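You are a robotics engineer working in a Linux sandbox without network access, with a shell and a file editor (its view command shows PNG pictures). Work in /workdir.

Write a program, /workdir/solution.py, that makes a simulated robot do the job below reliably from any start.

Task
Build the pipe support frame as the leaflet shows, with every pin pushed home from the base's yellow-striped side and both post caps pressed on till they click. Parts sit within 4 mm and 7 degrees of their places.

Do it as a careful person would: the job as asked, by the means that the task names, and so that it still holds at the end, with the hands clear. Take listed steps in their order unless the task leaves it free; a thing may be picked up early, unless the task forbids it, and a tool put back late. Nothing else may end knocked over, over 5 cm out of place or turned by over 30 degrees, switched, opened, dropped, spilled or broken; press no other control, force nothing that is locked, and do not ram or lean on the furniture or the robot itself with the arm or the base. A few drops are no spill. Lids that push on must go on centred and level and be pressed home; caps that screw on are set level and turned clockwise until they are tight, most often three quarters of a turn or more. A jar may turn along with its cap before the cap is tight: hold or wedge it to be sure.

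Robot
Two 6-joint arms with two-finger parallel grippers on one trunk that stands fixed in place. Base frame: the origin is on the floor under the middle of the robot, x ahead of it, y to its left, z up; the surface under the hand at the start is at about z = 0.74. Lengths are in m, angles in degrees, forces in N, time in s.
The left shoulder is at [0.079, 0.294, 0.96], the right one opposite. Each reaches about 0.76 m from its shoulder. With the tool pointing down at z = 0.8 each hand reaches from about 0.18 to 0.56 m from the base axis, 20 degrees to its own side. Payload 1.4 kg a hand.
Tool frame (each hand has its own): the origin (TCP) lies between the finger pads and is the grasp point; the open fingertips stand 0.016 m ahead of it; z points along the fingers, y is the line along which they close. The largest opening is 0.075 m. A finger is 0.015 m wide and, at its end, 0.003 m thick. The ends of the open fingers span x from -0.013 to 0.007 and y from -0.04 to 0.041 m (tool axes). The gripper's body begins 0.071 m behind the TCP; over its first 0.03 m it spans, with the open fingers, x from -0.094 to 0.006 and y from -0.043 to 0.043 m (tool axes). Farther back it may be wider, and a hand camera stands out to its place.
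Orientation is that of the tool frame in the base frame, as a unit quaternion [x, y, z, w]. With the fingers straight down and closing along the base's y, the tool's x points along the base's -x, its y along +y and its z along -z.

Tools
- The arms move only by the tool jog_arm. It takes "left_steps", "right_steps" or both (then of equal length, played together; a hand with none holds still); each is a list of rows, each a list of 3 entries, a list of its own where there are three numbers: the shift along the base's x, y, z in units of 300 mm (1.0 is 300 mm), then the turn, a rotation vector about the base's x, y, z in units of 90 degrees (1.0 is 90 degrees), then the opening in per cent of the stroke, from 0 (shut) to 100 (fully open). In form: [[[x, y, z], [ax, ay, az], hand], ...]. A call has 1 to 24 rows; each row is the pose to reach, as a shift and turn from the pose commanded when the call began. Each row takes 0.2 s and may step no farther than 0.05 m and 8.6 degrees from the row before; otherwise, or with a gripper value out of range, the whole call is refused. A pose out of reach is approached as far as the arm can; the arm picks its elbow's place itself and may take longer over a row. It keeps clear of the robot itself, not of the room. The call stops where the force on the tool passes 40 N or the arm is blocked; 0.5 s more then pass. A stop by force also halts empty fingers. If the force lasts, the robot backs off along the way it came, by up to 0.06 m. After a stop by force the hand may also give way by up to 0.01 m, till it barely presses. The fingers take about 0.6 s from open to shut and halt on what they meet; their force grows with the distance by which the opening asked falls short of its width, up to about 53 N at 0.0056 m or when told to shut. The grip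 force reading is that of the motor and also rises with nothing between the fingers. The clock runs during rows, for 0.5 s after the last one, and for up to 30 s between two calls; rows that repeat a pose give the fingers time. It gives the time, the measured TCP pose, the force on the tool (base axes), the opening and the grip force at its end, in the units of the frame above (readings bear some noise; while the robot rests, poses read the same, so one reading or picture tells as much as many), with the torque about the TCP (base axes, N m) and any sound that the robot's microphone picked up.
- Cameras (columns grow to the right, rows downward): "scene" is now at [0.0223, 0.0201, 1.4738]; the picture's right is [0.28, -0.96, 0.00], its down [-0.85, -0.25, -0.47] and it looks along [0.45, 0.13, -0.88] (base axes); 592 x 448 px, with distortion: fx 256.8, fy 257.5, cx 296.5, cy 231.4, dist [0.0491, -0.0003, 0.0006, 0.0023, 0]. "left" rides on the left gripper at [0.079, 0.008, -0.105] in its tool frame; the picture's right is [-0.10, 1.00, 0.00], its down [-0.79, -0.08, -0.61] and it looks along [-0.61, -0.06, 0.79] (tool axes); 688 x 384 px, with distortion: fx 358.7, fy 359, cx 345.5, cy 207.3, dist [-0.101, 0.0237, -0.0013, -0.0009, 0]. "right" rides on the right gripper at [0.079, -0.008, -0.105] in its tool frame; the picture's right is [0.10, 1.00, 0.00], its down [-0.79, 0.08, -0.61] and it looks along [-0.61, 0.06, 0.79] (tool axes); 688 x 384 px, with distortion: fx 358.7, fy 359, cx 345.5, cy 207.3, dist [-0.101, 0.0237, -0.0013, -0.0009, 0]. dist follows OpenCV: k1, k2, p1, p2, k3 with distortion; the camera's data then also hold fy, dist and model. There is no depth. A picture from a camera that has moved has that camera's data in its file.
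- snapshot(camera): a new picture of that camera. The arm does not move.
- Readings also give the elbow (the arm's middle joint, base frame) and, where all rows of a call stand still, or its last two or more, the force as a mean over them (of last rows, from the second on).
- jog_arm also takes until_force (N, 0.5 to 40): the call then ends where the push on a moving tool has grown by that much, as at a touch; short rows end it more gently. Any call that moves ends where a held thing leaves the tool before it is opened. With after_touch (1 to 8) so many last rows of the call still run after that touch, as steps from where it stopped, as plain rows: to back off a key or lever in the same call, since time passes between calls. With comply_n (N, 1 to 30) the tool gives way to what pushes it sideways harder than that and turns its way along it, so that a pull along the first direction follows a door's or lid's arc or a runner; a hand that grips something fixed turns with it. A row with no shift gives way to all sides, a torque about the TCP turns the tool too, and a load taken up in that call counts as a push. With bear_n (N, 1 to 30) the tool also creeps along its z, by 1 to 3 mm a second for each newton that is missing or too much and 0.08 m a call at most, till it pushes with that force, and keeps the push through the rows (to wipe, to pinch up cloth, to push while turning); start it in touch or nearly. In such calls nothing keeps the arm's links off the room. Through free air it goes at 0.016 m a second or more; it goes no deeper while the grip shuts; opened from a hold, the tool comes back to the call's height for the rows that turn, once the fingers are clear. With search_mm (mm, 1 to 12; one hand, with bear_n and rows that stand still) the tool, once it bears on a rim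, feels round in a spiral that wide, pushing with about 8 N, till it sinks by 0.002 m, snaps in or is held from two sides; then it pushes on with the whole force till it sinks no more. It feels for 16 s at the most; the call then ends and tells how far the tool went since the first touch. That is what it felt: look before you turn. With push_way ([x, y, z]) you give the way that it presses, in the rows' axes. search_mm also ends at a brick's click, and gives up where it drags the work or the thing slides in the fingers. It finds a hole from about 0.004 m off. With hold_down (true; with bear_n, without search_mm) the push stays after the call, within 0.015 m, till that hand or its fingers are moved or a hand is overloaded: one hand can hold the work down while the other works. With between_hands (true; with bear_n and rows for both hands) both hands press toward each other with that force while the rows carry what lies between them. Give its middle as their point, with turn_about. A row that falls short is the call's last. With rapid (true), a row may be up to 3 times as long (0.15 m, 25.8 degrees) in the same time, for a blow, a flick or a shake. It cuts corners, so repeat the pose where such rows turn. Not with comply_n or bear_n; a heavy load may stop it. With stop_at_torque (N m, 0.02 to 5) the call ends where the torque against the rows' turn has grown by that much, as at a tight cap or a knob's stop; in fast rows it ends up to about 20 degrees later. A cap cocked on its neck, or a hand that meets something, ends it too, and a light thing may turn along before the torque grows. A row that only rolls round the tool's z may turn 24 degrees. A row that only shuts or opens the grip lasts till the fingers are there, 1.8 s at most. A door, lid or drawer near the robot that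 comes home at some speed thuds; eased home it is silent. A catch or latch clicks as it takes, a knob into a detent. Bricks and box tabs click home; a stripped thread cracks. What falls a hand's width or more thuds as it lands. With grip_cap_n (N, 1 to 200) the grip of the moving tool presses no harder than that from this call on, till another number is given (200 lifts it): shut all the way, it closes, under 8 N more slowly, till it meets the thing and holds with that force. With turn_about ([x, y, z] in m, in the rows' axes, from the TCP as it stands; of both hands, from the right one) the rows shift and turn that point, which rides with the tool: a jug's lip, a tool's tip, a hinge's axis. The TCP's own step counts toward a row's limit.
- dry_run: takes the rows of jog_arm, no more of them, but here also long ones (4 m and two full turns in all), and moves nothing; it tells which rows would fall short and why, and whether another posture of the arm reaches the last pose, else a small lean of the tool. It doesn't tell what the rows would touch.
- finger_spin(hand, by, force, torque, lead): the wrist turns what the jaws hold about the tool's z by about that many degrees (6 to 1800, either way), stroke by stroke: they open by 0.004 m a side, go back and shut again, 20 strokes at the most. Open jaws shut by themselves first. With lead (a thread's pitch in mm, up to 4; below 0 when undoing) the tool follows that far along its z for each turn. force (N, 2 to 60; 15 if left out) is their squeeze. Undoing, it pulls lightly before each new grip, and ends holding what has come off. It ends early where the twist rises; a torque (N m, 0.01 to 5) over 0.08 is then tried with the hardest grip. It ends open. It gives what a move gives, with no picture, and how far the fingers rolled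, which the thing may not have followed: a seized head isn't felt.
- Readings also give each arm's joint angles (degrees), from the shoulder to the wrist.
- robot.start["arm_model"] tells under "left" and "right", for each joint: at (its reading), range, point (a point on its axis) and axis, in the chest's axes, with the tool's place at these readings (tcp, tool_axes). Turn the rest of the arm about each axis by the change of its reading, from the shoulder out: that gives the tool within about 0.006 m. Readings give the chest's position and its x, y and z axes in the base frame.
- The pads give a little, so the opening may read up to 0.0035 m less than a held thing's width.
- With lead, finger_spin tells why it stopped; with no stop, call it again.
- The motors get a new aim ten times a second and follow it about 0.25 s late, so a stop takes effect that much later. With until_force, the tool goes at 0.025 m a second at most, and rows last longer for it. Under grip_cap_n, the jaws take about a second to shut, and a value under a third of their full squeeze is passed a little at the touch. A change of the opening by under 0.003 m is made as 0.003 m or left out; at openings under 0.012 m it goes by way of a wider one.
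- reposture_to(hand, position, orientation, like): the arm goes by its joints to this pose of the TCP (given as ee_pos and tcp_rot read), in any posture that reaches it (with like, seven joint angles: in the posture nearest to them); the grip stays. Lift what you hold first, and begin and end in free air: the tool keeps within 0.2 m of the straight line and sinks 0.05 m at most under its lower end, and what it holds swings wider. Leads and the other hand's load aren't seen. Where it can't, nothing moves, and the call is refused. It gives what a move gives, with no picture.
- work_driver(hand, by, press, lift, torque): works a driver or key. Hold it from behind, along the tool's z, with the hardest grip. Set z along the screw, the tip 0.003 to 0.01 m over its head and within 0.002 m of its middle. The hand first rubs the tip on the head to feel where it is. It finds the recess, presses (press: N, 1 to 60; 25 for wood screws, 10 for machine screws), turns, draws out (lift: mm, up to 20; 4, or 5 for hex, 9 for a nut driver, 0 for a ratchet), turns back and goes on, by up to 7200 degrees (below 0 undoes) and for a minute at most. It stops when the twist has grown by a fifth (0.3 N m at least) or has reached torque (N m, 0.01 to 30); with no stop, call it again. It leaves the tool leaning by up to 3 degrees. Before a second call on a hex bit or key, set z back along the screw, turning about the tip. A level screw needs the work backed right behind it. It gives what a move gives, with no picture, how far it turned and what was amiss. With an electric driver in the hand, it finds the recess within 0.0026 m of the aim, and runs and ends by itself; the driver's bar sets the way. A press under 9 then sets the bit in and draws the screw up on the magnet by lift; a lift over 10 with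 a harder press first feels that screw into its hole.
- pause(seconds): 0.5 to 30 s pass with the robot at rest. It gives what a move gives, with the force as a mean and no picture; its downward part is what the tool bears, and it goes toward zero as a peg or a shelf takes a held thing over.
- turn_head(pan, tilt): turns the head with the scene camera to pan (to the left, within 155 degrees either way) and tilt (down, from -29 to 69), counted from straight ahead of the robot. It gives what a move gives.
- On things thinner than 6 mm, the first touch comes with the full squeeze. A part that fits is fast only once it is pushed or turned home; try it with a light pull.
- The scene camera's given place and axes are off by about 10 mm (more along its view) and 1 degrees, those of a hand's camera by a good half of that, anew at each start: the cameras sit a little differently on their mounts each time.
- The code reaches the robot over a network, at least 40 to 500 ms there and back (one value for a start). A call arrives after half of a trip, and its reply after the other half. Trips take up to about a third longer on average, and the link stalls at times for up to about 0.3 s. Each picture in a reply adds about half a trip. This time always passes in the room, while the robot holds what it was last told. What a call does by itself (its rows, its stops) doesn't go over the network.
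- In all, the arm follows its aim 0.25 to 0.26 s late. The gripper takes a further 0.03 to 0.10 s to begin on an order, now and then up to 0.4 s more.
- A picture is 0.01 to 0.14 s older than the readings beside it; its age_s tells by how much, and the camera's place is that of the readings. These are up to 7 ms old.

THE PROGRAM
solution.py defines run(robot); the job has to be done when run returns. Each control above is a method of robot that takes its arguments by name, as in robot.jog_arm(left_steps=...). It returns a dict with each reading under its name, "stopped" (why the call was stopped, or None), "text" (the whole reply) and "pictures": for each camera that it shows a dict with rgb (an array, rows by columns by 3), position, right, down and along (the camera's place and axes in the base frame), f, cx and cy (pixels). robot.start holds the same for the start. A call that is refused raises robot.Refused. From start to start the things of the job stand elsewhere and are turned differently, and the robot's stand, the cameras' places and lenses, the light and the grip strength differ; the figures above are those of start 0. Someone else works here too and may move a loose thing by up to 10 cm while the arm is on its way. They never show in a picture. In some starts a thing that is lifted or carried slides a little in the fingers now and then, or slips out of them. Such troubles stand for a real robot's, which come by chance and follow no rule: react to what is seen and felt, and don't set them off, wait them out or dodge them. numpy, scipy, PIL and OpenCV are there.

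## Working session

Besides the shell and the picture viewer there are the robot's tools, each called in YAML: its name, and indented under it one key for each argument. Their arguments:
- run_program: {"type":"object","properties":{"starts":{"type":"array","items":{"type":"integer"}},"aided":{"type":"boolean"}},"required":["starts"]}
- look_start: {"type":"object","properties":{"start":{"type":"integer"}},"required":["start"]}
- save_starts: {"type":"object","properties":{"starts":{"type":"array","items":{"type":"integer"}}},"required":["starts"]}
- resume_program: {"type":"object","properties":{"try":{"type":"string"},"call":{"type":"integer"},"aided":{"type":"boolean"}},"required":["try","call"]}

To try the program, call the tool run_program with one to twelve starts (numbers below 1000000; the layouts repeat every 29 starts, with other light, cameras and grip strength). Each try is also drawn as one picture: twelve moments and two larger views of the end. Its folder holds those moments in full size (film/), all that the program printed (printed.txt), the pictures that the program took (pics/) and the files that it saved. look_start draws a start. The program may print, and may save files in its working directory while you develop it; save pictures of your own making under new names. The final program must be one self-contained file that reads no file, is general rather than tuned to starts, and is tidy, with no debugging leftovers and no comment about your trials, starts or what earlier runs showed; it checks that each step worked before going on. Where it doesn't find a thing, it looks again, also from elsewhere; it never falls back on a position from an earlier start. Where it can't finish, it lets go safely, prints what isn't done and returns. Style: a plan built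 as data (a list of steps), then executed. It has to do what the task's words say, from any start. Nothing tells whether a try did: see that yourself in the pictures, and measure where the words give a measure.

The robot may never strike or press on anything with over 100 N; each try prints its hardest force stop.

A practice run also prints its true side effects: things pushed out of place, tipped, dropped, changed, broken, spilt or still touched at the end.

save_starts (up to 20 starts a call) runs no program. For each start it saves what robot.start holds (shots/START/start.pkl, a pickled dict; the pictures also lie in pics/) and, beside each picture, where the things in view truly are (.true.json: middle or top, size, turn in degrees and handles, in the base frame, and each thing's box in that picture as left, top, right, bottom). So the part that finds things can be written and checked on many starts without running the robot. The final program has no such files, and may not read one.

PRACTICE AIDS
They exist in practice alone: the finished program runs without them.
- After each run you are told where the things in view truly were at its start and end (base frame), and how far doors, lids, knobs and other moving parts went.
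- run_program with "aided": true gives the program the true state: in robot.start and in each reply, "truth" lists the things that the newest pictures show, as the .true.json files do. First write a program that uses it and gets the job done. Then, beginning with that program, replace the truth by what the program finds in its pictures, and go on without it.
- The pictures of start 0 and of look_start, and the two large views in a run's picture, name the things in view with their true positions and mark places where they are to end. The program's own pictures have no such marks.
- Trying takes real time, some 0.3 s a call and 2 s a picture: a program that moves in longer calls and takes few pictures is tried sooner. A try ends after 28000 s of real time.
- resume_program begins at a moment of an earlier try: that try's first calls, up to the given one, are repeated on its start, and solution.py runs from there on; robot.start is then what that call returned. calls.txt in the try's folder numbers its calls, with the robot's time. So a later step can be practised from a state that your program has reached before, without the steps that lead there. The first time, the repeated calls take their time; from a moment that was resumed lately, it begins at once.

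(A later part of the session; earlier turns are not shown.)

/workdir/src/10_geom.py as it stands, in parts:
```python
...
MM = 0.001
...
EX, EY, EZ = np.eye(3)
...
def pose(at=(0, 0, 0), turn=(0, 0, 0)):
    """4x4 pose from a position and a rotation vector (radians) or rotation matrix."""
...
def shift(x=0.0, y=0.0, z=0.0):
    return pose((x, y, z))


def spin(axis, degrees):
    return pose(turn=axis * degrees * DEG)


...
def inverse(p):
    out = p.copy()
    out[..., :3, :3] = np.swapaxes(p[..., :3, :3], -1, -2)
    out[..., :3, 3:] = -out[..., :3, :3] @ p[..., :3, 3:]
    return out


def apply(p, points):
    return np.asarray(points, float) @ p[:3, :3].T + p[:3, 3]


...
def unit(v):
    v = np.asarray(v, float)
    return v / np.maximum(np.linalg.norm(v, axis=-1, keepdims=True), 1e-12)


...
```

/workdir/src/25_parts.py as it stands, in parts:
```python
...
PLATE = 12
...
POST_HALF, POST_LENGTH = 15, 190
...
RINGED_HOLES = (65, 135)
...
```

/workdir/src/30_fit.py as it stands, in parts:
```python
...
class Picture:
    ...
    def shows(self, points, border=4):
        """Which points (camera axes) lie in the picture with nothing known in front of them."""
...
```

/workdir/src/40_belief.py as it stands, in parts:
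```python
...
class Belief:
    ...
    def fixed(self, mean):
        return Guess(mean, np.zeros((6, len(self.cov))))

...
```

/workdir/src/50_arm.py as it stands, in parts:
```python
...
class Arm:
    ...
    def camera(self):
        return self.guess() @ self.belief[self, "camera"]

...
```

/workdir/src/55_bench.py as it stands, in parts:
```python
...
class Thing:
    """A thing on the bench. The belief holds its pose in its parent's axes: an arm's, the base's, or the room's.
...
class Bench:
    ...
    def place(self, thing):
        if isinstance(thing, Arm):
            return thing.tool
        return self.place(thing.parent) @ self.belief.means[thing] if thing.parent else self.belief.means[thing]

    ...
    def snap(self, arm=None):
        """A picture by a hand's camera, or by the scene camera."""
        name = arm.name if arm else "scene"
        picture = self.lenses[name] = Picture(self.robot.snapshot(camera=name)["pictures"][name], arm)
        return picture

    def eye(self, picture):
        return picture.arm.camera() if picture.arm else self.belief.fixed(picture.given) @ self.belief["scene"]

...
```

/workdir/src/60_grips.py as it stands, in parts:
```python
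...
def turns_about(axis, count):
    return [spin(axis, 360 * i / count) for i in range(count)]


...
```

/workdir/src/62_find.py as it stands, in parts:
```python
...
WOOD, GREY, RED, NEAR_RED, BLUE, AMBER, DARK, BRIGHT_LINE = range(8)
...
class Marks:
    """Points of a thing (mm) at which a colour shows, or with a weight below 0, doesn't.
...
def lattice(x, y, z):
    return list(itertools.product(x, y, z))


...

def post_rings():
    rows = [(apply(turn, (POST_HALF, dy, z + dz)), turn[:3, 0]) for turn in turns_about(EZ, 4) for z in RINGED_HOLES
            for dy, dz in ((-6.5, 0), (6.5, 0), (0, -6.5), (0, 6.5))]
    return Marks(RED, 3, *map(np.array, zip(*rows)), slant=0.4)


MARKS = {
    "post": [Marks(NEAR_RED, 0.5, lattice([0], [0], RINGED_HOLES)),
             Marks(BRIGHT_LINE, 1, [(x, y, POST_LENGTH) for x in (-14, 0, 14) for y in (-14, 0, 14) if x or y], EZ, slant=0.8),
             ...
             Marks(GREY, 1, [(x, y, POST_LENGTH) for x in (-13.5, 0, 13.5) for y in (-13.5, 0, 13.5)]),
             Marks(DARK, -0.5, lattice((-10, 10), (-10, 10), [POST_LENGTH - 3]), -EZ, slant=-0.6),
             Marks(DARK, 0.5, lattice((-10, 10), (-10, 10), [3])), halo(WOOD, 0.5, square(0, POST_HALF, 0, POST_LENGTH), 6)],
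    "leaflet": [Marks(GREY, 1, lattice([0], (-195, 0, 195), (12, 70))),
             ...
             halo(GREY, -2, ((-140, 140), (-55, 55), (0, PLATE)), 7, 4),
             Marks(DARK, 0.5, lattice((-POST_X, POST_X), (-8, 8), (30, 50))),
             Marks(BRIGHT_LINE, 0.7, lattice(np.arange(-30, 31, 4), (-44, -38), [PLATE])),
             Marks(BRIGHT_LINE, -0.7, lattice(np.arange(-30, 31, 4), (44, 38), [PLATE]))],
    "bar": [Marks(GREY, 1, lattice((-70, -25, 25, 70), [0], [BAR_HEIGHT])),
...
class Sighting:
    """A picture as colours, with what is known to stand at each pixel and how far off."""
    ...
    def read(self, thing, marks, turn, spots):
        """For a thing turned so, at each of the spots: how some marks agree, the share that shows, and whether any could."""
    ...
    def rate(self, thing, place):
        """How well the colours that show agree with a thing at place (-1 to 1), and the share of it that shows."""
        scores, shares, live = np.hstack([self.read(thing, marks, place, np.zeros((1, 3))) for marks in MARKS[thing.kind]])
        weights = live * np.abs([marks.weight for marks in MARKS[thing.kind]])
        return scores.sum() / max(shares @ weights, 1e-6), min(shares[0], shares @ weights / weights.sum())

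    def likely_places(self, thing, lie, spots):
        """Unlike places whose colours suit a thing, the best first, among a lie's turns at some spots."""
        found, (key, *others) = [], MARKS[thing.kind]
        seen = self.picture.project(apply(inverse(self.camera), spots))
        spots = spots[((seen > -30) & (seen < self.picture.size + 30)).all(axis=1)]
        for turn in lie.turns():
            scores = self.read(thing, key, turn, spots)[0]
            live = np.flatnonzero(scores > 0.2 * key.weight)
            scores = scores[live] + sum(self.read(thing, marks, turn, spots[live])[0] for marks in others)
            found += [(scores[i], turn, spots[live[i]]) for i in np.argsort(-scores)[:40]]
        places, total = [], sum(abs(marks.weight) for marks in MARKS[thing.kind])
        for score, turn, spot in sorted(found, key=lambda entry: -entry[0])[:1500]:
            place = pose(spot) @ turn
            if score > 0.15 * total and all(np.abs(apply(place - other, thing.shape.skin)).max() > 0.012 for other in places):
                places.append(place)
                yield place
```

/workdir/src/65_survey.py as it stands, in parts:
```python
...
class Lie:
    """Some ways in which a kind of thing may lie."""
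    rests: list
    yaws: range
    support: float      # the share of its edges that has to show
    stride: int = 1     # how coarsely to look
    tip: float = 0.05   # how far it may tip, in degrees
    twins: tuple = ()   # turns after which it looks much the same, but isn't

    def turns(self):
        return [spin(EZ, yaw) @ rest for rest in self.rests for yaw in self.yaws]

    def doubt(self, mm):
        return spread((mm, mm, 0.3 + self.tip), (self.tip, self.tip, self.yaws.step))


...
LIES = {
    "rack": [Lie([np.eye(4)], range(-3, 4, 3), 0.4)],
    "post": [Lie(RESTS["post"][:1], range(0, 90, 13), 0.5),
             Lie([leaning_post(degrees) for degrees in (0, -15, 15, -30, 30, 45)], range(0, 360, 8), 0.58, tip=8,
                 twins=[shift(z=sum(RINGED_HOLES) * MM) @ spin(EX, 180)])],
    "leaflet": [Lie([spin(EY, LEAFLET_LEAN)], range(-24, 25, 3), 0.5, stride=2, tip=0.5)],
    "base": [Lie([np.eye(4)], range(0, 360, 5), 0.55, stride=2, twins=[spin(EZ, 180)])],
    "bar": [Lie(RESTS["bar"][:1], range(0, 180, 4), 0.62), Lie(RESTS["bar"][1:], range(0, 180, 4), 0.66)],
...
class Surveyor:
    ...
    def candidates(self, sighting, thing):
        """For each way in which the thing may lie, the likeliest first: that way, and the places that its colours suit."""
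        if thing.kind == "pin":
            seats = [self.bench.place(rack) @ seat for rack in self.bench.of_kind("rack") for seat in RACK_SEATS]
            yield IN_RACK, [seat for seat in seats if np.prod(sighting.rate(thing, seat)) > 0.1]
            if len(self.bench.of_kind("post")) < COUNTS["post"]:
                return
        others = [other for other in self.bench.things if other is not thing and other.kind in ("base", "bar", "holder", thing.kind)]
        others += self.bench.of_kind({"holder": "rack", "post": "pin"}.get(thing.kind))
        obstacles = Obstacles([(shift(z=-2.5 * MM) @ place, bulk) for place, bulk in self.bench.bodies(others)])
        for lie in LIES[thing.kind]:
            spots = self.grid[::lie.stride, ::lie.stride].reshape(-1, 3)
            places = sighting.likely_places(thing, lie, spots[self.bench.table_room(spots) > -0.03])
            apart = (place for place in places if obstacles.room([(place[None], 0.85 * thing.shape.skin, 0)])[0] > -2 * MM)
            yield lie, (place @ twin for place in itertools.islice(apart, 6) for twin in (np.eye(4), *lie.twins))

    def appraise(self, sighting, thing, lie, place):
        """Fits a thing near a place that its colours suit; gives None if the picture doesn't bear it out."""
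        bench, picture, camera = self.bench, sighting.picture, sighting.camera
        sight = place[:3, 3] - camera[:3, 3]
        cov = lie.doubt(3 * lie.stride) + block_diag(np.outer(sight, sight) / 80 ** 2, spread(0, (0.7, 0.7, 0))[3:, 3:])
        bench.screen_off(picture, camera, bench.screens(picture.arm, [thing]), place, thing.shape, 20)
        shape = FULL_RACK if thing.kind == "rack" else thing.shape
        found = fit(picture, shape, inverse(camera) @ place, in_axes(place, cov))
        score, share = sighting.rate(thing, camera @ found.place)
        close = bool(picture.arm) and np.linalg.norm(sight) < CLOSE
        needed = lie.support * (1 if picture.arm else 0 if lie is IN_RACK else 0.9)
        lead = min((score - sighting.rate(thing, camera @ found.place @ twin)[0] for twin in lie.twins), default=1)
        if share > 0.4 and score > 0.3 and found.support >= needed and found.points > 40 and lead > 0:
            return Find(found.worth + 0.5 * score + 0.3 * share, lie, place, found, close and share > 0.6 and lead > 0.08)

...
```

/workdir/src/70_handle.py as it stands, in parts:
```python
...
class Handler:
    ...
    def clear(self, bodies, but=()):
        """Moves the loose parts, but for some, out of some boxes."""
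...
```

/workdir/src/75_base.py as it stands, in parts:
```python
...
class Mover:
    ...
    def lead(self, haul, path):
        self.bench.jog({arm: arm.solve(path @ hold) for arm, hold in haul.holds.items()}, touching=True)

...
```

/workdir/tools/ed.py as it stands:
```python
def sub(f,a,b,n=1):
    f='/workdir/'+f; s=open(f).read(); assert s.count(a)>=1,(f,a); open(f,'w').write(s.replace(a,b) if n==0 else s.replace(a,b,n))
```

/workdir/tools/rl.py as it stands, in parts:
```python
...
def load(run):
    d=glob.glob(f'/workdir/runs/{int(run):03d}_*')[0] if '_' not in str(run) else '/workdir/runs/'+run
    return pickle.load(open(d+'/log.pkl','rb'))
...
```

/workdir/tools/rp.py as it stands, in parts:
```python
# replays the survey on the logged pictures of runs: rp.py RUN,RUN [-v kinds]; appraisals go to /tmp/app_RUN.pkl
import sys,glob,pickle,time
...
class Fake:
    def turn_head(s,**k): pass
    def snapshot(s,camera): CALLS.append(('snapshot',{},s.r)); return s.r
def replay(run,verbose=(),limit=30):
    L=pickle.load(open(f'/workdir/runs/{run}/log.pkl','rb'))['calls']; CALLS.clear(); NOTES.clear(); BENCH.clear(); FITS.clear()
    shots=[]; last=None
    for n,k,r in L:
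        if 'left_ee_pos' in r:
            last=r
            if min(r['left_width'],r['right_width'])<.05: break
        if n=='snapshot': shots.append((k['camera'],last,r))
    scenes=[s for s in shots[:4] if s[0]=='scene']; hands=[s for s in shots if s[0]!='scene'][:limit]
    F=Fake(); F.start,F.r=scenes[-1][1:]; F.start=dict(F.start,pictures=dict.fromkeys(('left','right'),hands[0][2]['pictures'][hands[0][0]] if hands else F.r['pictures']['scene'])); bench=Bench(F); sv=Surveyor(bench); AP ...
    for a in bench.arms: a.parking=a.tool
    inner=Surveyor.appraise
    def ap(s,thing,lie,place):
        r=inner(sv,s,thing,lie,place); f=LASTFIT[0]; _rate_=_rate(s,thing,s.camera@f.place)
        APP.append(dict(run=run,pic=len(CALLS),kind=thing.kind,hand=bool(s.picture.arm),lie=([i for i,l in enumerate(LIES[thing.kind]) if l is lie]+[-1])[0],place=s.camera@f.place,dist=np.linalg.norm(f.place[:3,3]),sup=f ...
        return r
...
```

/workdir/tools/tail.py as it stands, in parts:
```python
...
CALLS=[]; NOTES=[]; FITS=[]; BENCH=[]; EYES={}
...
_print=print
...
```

View /workdir/view/a.png

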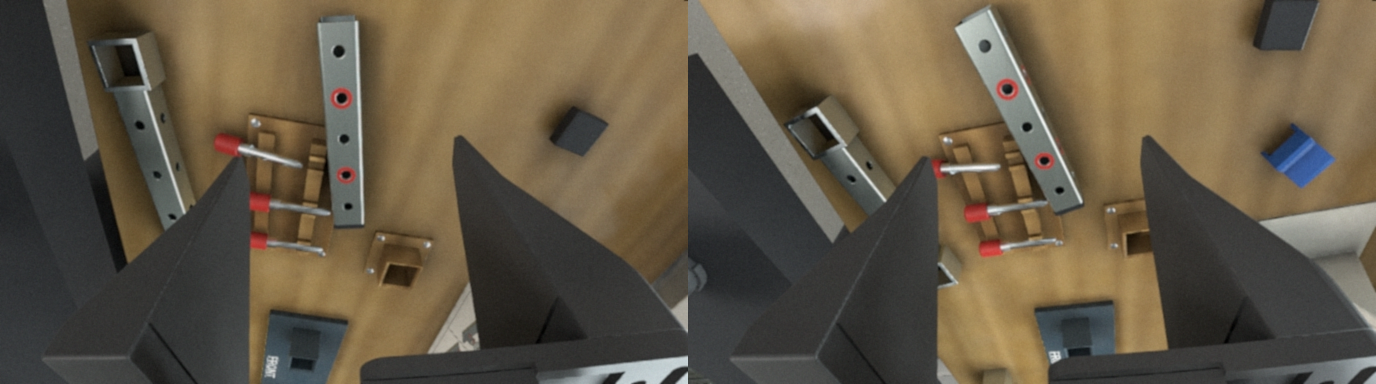

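```bash
cd /workdir; cat > /tmp/e.py <<'EOF'
from ed import sub
F='src/62_find.py'; S='src/65_survey.py'
sub(F,'''def post_rings():''','''def post_ends(colour, margin):
    """Marks beyond the outline of a post's two ends, or with a margin below 0, short of it."""
    rows = [(apply(turn, (half, dy, z + up * margin)), flip * turn[:3, 0], -flip * up * EZ) for turn in turns_about(EZ, 4)
            for z, up, half in ((0, -1, POST_HALF - 2.5), (POST_LENGTH, 1, POST_HALF)) for dy in (-7, 0, 7) for flip in (-1, 1)]
    return Marks(colour, 1, *map(np.array, zip(*rows)), slant=0.02)


def post_rings():''')
sub(F,'''             Marks(DARK, -0.5, lattice((-10, 10), (-10, 10), [POST_LENGTH - 3]), -EZ, slant=-0.6),
''','')
sub(F,'''MARKS = {
''','''LETTERING = [Marks(BRIGHT_LINE, 0.7 * side, lattice(np.arange(-30, 31, 4), (-44 * side, -38 * side), [PLATE])) for side in (1, -1)]
# Things that look much the same when reversed: the turn that does so, and the marks that tell.
REVERSALS = {"base": (spin(EZ, 180), LETTERING),
             "post": (shift(z=sum(RINGED_HOLES) * MM) @ spin(EX, 180), [post_ends(WOOD, 4), post_ends(GREY, -4)])}
MARKS = {
''')
sub(F,'''(-8, 8), (30, 50))),
             Marks(BRIGHT_LINE, 0.7, lattice(np.arange(-30, 31, 4), (-44, -38), [PLATE])),
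             Marks(BRIGHT_LINE, -0.7, lattice(np.arange(-30, 31, 4), (44, 38), [PLATE]))],''','''(-8, 8), (30, 50))), *LETTERING],''')
sub(F,'''    def likely_places(''','''    def lead(self, thing, place):
        """By how much (-2 to 2) the colours favour a thing at place over the same thing reversed."""
        turn, tells = REVERSALS[thing.kind]
        scores = [sum(self.read(thing, marks, way, np.zeros((1, 3)))[0][0] for marks in tells) for way in (place, place @ turn)]
        return (scores[0] - scores[1]) / sum(abs(marks.weight) for marks in tells)

    def likely_places(''')
sub(S,'    twins: tuple = ()   # turns after which it looks much the same, but isn\'t\n','    two_ways: bool = False\n')
sub(S,''',\n                 twins=[shift(z=sum(RINGED_HOLES) * MM) @ spin(EX, 180)])],''',', two_ways=True)],')
sub(S,'twins=[spin(EZ, 180)])','two_ways=True)')
sub(S,'''            yield lie, (place @ twin for place in itertools.islice(apart, 6) for twin in (np.eye(4), *lie.twins))
''','''            turns = (np.eye(4), REVERSALS[thing.kind][0]) if lie.two_ways else (np.eye(4),)
            yield lie, (place @ turn for place in itertools.islice(apart, 6) for turn in turns)
''')
sub(S,'''        lead = min((score - sighting.rate(thing, camera @ found.place @ twin)[0] for twin in lie.twins), default=1)
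''','''        lead = sighting.lead(thing, camera @ found.place) if lie.two_ways else 1
''')
sub(S,'lead > 0.08','lead > 0.25')
sub('tools/rp.py',"ok=bool(r)))","ok=bool(r),lead=s.lead(thing,s.camera@f.place) if lie.two_ways else 0))")
EOF
tools/py /tmp/e.py; cat > /tmp/v3.py <<'EOF'
# lead of the lying post in every picture that shows it, starting from both orientations
from rp import *
from rp import _print,_rate
for run in sys.argv[1].split(','):
    D=pickle.load(open(f'/workdir/runs/{run}/log.pkl','rb')); L=D['calls']; CALLS.clear(); BENCH.clear()
    foot,top=(((.405,.23,.761),(.353,.396,.761)) if int(run.split('start')[1])%29==15 else ((.554,.195,.75),(.714,.165,.848)))
    z=unit(np.subtract(top,foot)); y=unit(np.cross(EZ,z)); P=pose(np.mean([foot,top],0)-.095*z,np.c_[np.cross(y,z),y,z])
    F=Fake(); last=None; out=[]
    for i,(n,k,r) in enumerate(L[:75]):
        if 'left_ee_pos' in r: last=r
        if n=='snapshot' and i in D['eyes']:
            F.r=r; F.start=dict(last,pictures=dict.fromkeys(('left','right'),r['pictures'][k['camera']])); bench=Bench(F); bench.eye=lambda p,E=D['eyes'][i]:bench.belief.fixed(E)
            arm={'left':bench.arms[0],'right':bench.arms[1],'scene':None}[k['camera']]; p=bench.snap(arm); th=Thing('post'); sv=Surveyor(bench)
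            if not p.shows(apply(inverse(D['eyes'][i])@P,[(0,0,.06),(0,0,.13)])).all(): continue
            s=Sighting(bench,p); res=[]
            for Q in (P,P@REVERSALS['post'][0]):
                sv.appraise(s,th,LIES['post'][1],Q); f=LASTFIT[0]; res.append(f'{f.support:.2f}/{s.lead(th,s.camera@f.place):+.2f}')
            if f.support>.55: out.append(f'{k["camera"][0]}{np.linalg.norm(f.place[:3,3]):.2f} '+' '.join(res))
    _print(run,' | '.join(out))
EOF
tools/py /tmp/v3.py 019_start160,018_start131,018_start97,015_start73,016_start102,015_start68
```

```text
019_start160 l0.26 0.69/+0.41 0.68/-0.43 | l0.38 0.74/+0.35 0.64/-0.32 | l0.29 0.80/+0.50 0.82/+0.06 | l0.30 0.81/+0.86 0.83/-0.56 | l0.33 0.84/+0.85 0.86/-0.10 | l0.30 0.82/+0.95 0.85/-0.75 | l0.28 0.80/+1.22 0.81/+0.04 | l0.30 0.79/+0.78 0.81/-0.69
018_start131 l0.26 0.72/+0.41 0.71/-0.42 | l0.42 0.70/+0.32 0.60/-0.19 | r0.85 0.79/-0.04 0.66/-0.00 | r0.84 0.70/+0.04 0.67/+0.13 | l0.33 0.83/+0.55 0.81/+0.15 | l0.33 0.85/+1.07 0.87/-0.17 | l0.39 0.76/+0.15 0.65/-0.01
018_start97 l0.62 0.74/+0.00 0.72/+0.00 | l0.57 0.00/+0.00 0.81/+0.00 | r0.61 0.79/-0.12 0.67/+0.17 | r0.93 0.62/+0.00 0.58/-0.00 | l0.57 0.85/-0.04 0.78/+0.22 | l0.44 0.89/+0.09 0.81/+0.56 | l0.40 0.82/-0.40 0.68/+0.32 | l0.40 0.88/-0.38 0.76/+0.57 | l0.38 0.89/+0.30 0.85/-0.24 | l0.39 0.78/+0.54 0.83/-0.46 | r0.84 0.77/+0.17 0.68/-0.04
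015_start73 l0.27 0.69/+0.43 0.68/-0.43 | l0.36 0.83/+0.49 0.76/-0.51 | r0.88 0.44/+0.06 0.58/-0.01 | r0.78 0.59/-0.01 0.67/+0.05 | l0.31 0.75/+0.28 0.75/-0.28 | l0.33 0.81/+0.67 0.79/+0.06 | l0.35 0.75/+0.79 0.87/+0.21 | l0.31 0.79/+0.39 0.82/-0.27
016_start102 l0.27 0.74/+0.03 0.72/-0.14 | l0.37 0.87/+0.23 0.80/-0.35 | r0.82 0.40/+0.01 0.62/-0.00 | l0.42 0.86/-0.05 0.69/-0.06
015_start68 l0.59 0.82/-0.08 0.69/-0.02 | r0.66 0.73/-0.06 0.69/+0.16 | r0.59 0.65/-0.09 0.62/+0.04 | l0.36 0.80/-0.48 0.71/+0.35 | r0.74 0.64/+0.00 0.61/-0.00
```

```bash
cd /workdir; wc -l src/*.py; cat tools/dv; cat tools/build.sh; ls runs | tail -20
```

```text
   115 src/10_geom.py
   134 src/20_shape.py
   170 src/25_parts.py
   114 src/27_robot.py
   179 src/30_fit.py
    74 src/40_belief.py
    91 src/45_space.py
   263 src/50_arm.py
   240 src/55_bench.py
   166 src/60_grips.py
   187 src/62_find.py
   269 src/65_survey.py
   189 src/70_handle.py
   162 src/75_base.py
   327 src/78_build.py
    45 src/85_plan.py
  2725 total
#!/bin/bash
cd /workdir; tools/build.sh tools/tail.py tools/svlog.py tools/svrep.py "$@"; tools/py -c "compile(open('solution.py').read(),'s','exec')"
#!/bin/bash
cat /workdir/src/[0-9]*.py "$@" > /workdir/solution.py
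016_start63
016_start64
016_start66
016_start70
017_start87
017_start94
017_start96
017_start98
018_start101
018_start116
018_start123
018_start125
018_start131
018_start97
019_start117
019_start118
019_start119
019_start120
019_start145
019_start160
```

```bash
cd /workdir; cat src/70_handle.py
```

```text
# ---------------------------------------------------------------- taking parts up and putting them down

ON_TABLE = spread((1, 1, 0.2), (0.05, 0.05, 1))
NUDGED = spread((25, 25, 0.3), (0.05, 0.05, 12))
GRIPPED = spread((1, 0.4, 1), (0.6, 1.2, 0.6))
SLID = spread((5, 0.5, 5), (1, 7, 1))


@dataclass
class Grasp:
    """A way to take a part: the indices are those of pick_costs."""
    cost: float
    arm: Arm
    part: Thing
    hold: int
    twin: int
    cant: int
    way: int


class Handler:
    def __init__(self, bench):
        self.bench, self.belief = bench, bench.belief
        self.work_area = []

    def picks(self, arm, part, place, chosen, but=()):
        """pick_costs for a part, were it to lie at place, and were some things not there."""
        obstacles = self.bench.obstacles(arm, [part, *but], [(place, part.shape.bulk)], arms=False)
        return pick_costs(arm, GRIPS[part.kind], place, obstacles, chosen)

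    def choose(self, part, later, place=None, but=()):
        """The cheapest grasp of a part, given what each arm's holds cost later on, or None."""
        grasps = []
        for arm, costs in later.items():
            if np.isfinite(costs).any():
                total = self.picks(arm, part, self.bench.place(part) if place is None else place, np.isfinite(costs), but)
                total += (costs + GRIPS[part.kind].costs)[:, None, None, None]
                grasps.append(Grasp(total.min(), arm, part, *np.unravel_index(total.argmin(), total.shape)))
        return min((grasp for grasp in grasps if np.isfinite(grasp.cost)), key=lambda grasp: grasp.cost, default=None)

    def approach(self, grasp):
        """The tool's poses from the grasp outwards."""
        grips = GRIPS[grasp.part.kind]
        sweeps = pick_sweeps(self.bench.place(grasp.part), grips.holds[[grasp.hold]], grips)
        return sweeps[0, grasp.twin, grasp.cant, grasp.way]

    def confirm(self, arm, part):
        """Measures a part that is about to be taken, and makes sure that it still lies as the grasp was planned."""
        before = self.bench.place(part)
        self.belief.loosen(part, in_axes(before, ON_TABLE))
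        if not self.bench.look(arm, part, in_axes(before, NUDGED / (16 if part.kind == "pin" else 1))):
            part.credit = -1
            raise Setback(f"a {part.kind} isn't where it was")
        distance, angle = gap(before, self.bench.place(part))
        if distance > 0.01 or angle > 8:
            raise Setback(f"a {part.kind} has moved")

    def take(self, grasp):
        """Grips a part and lifts it."""
        arm, part, grips = grasp.arm, grasp.part, GRIPS[grasp.part.kind]
        self.bench.other(arm).park()
        arm.opening = STROKE
        arm.travel(self.approach(grasp)[3])
        self.confirm(arm, part)
        arm.opening = grips.widths[grasp.hold] + PLAY
        arm.glide(self.approach(grasp)[3])
        arm.glide(self.approach(grasp)[2])
        self.bench.measure(self.bench.snap(arm), part)
        arm.glide(self.approach(grasp)[1])
        arm.settle(self.approach(grasp)[0], 0.8)
        off = step_between(self.approach(grasp)[0] @ pose(PAD), arm.tool @ pose(PAD))
        if np.linalg.norm(off[:3]) > 4 * MM:
            raise Setback(f"something keeps the fingers off a {part.kind}")
        arm.set_grip(0, touching=True)
        if abs(arm.width - grips.widths[grasp.hold]) > 5:
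            raise Setback(f"the {part.kind} isn't between the fingers")
        hold = nudge(grips.holds[grasp.hold] @ pose(PAD), off * [1, 0, 1, 0, 1, 0]) @ pose(-PAD)
        self.bench.put(part, arm, inverse(hold), spread(0, 0))
        self.loosen_load(arm, GRIPPED * (4 if grasp.cant else 1))
        arm.glide(shift(z=0.02) @ arm.tool, 5)
        arm.withdraw()
        self.check_load(arm, [self.bench.snap(arm)])

    def about_pads(self, arm, cov):
        """A covariance of the load's pose in the fingers, given in tool axes about the pads, in the load's axes."""
        to_load = adjoint(inverse(self.belief.means[arm.load]) @ pose(PAD))
        return to_load @ cov @ to_load.T

    def loosen_load(self, arm, cov):
        self.belief.loosen(arm.load, self.about_pads(arm, cov))

    def check_load(self, arm, pictures):
        """Measures how the load sits in the fingers, where it may have slid; gives whether it sits as it did."""
        if arm.width < 8:
            raise Setback(f"the {arm.load.kind} has slipped out")
        self.loosen_load(arm, SLID / 400)
        slid = self.bench.follow(pictures, arm.load, self.about_pads(arm, SLID))
        return any([self.bench.measure(picture, arm.load) for picture in pictures]) and not slid

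    def spots(self, part, rest, avoid):
        """Free places for a part to rest in, by spot and turn; the spots nearest to it come first."""
        here = self.bench.place(part)[:3, 3]
        grid = np.array([(x, y, TABLE) for x in np.arange(0.21, 0.64, 0.02) for y in np.arange(-0.6, 0.6, 0.02)])
        grid = grid[np.argsort(np.linalg.norm(grid - here, axis=1))]
        places = shifts(grid)[:, None] @ np.array(turns_about(EZ, 8)) @ rest
        others = self.bench.bodies(thing for thing in self.bench.things if thing is not part)
        obstacles = Obstacles([(shift(0.03, 0, -0.05), ROOM[:1]), *self.bench.keep_out, *others, *avoid])
        corners = np.vstack([list(itertools.product(*limits)) for limits in part.shape.bulk])
        flat = places.reshape(-1, 4, 4)
        free = self.bench.table_room(corners @ np.swapaxes(flat[:, :3, :3], 1, 2) + flat[:, None, :3, 3]).min(axis=1) > 0.012
        free[free] = obstacles.room([(flat[free], part.shape.skin, 0)]) > 0.022
        found, free = [], free.reshape(places.shape[:2])
        for i in np.flatnonzero(free.any(axis=1)):
            if all(np.linalg.norm(grid[i] - grid[j]) > 0.055 or (free[i] & ~free[j]).any() for j in found):
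                found.append(i)
        return [places[i][free[i]] for i in found]

    def set_down(self, arm, place):
        """Puts the load down on the table."""
        part = arm.load
        arm.travel(shift(z=HOVER + 0.008) @ place @ inverse(self.belief.means[part]))
        self.check_load(arm, [self.bench.snap(arm)])
        goal = place @ inverse(self.belief.means[part])
        arm.glide(shift(z=0.008) @ goal)
        arm.probe(goal, -EZ, np.arange(4, -16, -2.5) * MM, [PAD])
        arm.set_grip(arm.width + 12)
        self.bench.put(part, None, place, in_axes(place, 4 * ON_TABLE))
        arm.withdraw()
        arm.set_grip(STROKE)
        self.bench.look(arm, part, in_axes(place, NUDGED / 9))

    def move(self, part, rests, suits=None, avoid=()):
        """Moves a part to the nearest free place that suits(place); gives whether there is one that a hand can do."""
        grips, here = GRIPS[part.kind], self.bench.place(part)
        picks = {arm: self.picks(arm, part, here, grips.every).min(axis=(1, 2, 3)) + grips.costs for arm in self.bench.arms}
        arms = sorted((arm for arm in picks if np.isfinite(picks[arm].min())), key=lambda arm: picks[arm].min())
        for rest, more, arm in itertools.product(rests, (self.work_area, []), arms):
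            obstacles = self.bench.obstacles(arm, [part], arms=False)
            for places in self.spots(part, rest, [*avoid, *more])[:40]:
                later = put_costs(arm, grips, places, -EZ, 0, obstacles, picks[arm] < picks[arm].min() + 5)
                totals = (later + picks[arm][:, None]).min(axis=0)
                for i in np.argsort(totals)[:4]:
                    if np.isfinite(totals[i]) and (suits is None or suits(places[i])):
                        self.take(self.choose(part, {arm: later[:, i]}))
                        self.set_down(arm, places[i])
                        return True
        return False

    def free(self, part):
        """Clears away what keeps the hands from a part; gives whether there was anything."""
        others = [other for other in self.bench.things if other.loose and other is not part]
        any_hold = {arm: np.zeros(len(GRIPS[part.kind].holds)) for arm in self.bench.arms}
        grasp = not self.choose(part, any_hold) and self.choose(part, any_hold, but=others)
        room = grasp.arm.swept(self.approach(grasp)) if grasp else []
        return any(self.move(other, RESTS[other.kind][:2], avoid=room) for other in self.bench.loose_in(room) if other is not part)

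    def clear(self, bodies, but=()):
        """Moves the loose parts, but for some, out of some boxes."""
        for _ in range(12):
            in_the_way = [part for part in self.bench.loose_in(bodies) if part not in but]
            if not in_the_way:
                return
            in_the_way.sort(key=lambda part: -np.ptp(part.shape.skin, axis=0).max())
            if not any(self.move(part, RESTS[part.kind][:2], avoid=bodies) for part in in_the_way):
                if not any(self.free(part) for part in in_the_way):
                    break
        raise Setback(f"a {in_the_way[0].kind} can't be moved out of the way")

    def lay_anew(self, parts, later):
        """Lays one of some parts so that a hold suits both there and later on, or else turns it or frees it."""
        rests = RESTS[parts[0].kind]
        if not (any(self.move(part, rests, lambda place: self.choose(part, later, place)) for part in parts)
                or any(self.move(part, rests, lambda place: gap(place, self.bench.place(part))[1] > 80) for part in parts)
                or any(self.free(part) for part in parts)):
            raise Setback(f"no {parts[0].kind} can be taken")

    def unload(self, arm):
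        """Puts down what the hand holds, in any way that it can rest."""
        part, hold = arm.load, inverse(self.belief.means[arm.load])
        obstacles = self.bench.obstacles(arm)
        for rest, avoid in itertools.product(RESTS[part.kind], (self.work_area, [])):
            for places in self.spots(part, rest, avoid):
                places = (places[:, None] @ GRIPS[part.kind].twins).reshape(-1, 4, 4)
                costs = arm.rate(put_sweeps(places, -EZ, 0, hold[None])[0], obstacles, arm.width + 10, least=0)
                if np.isfinite(costs.min()):
                    return self.set_down(arm, places[costs.argmin()])
        raise Setback(f"no place to put the {part.kind} down")
```

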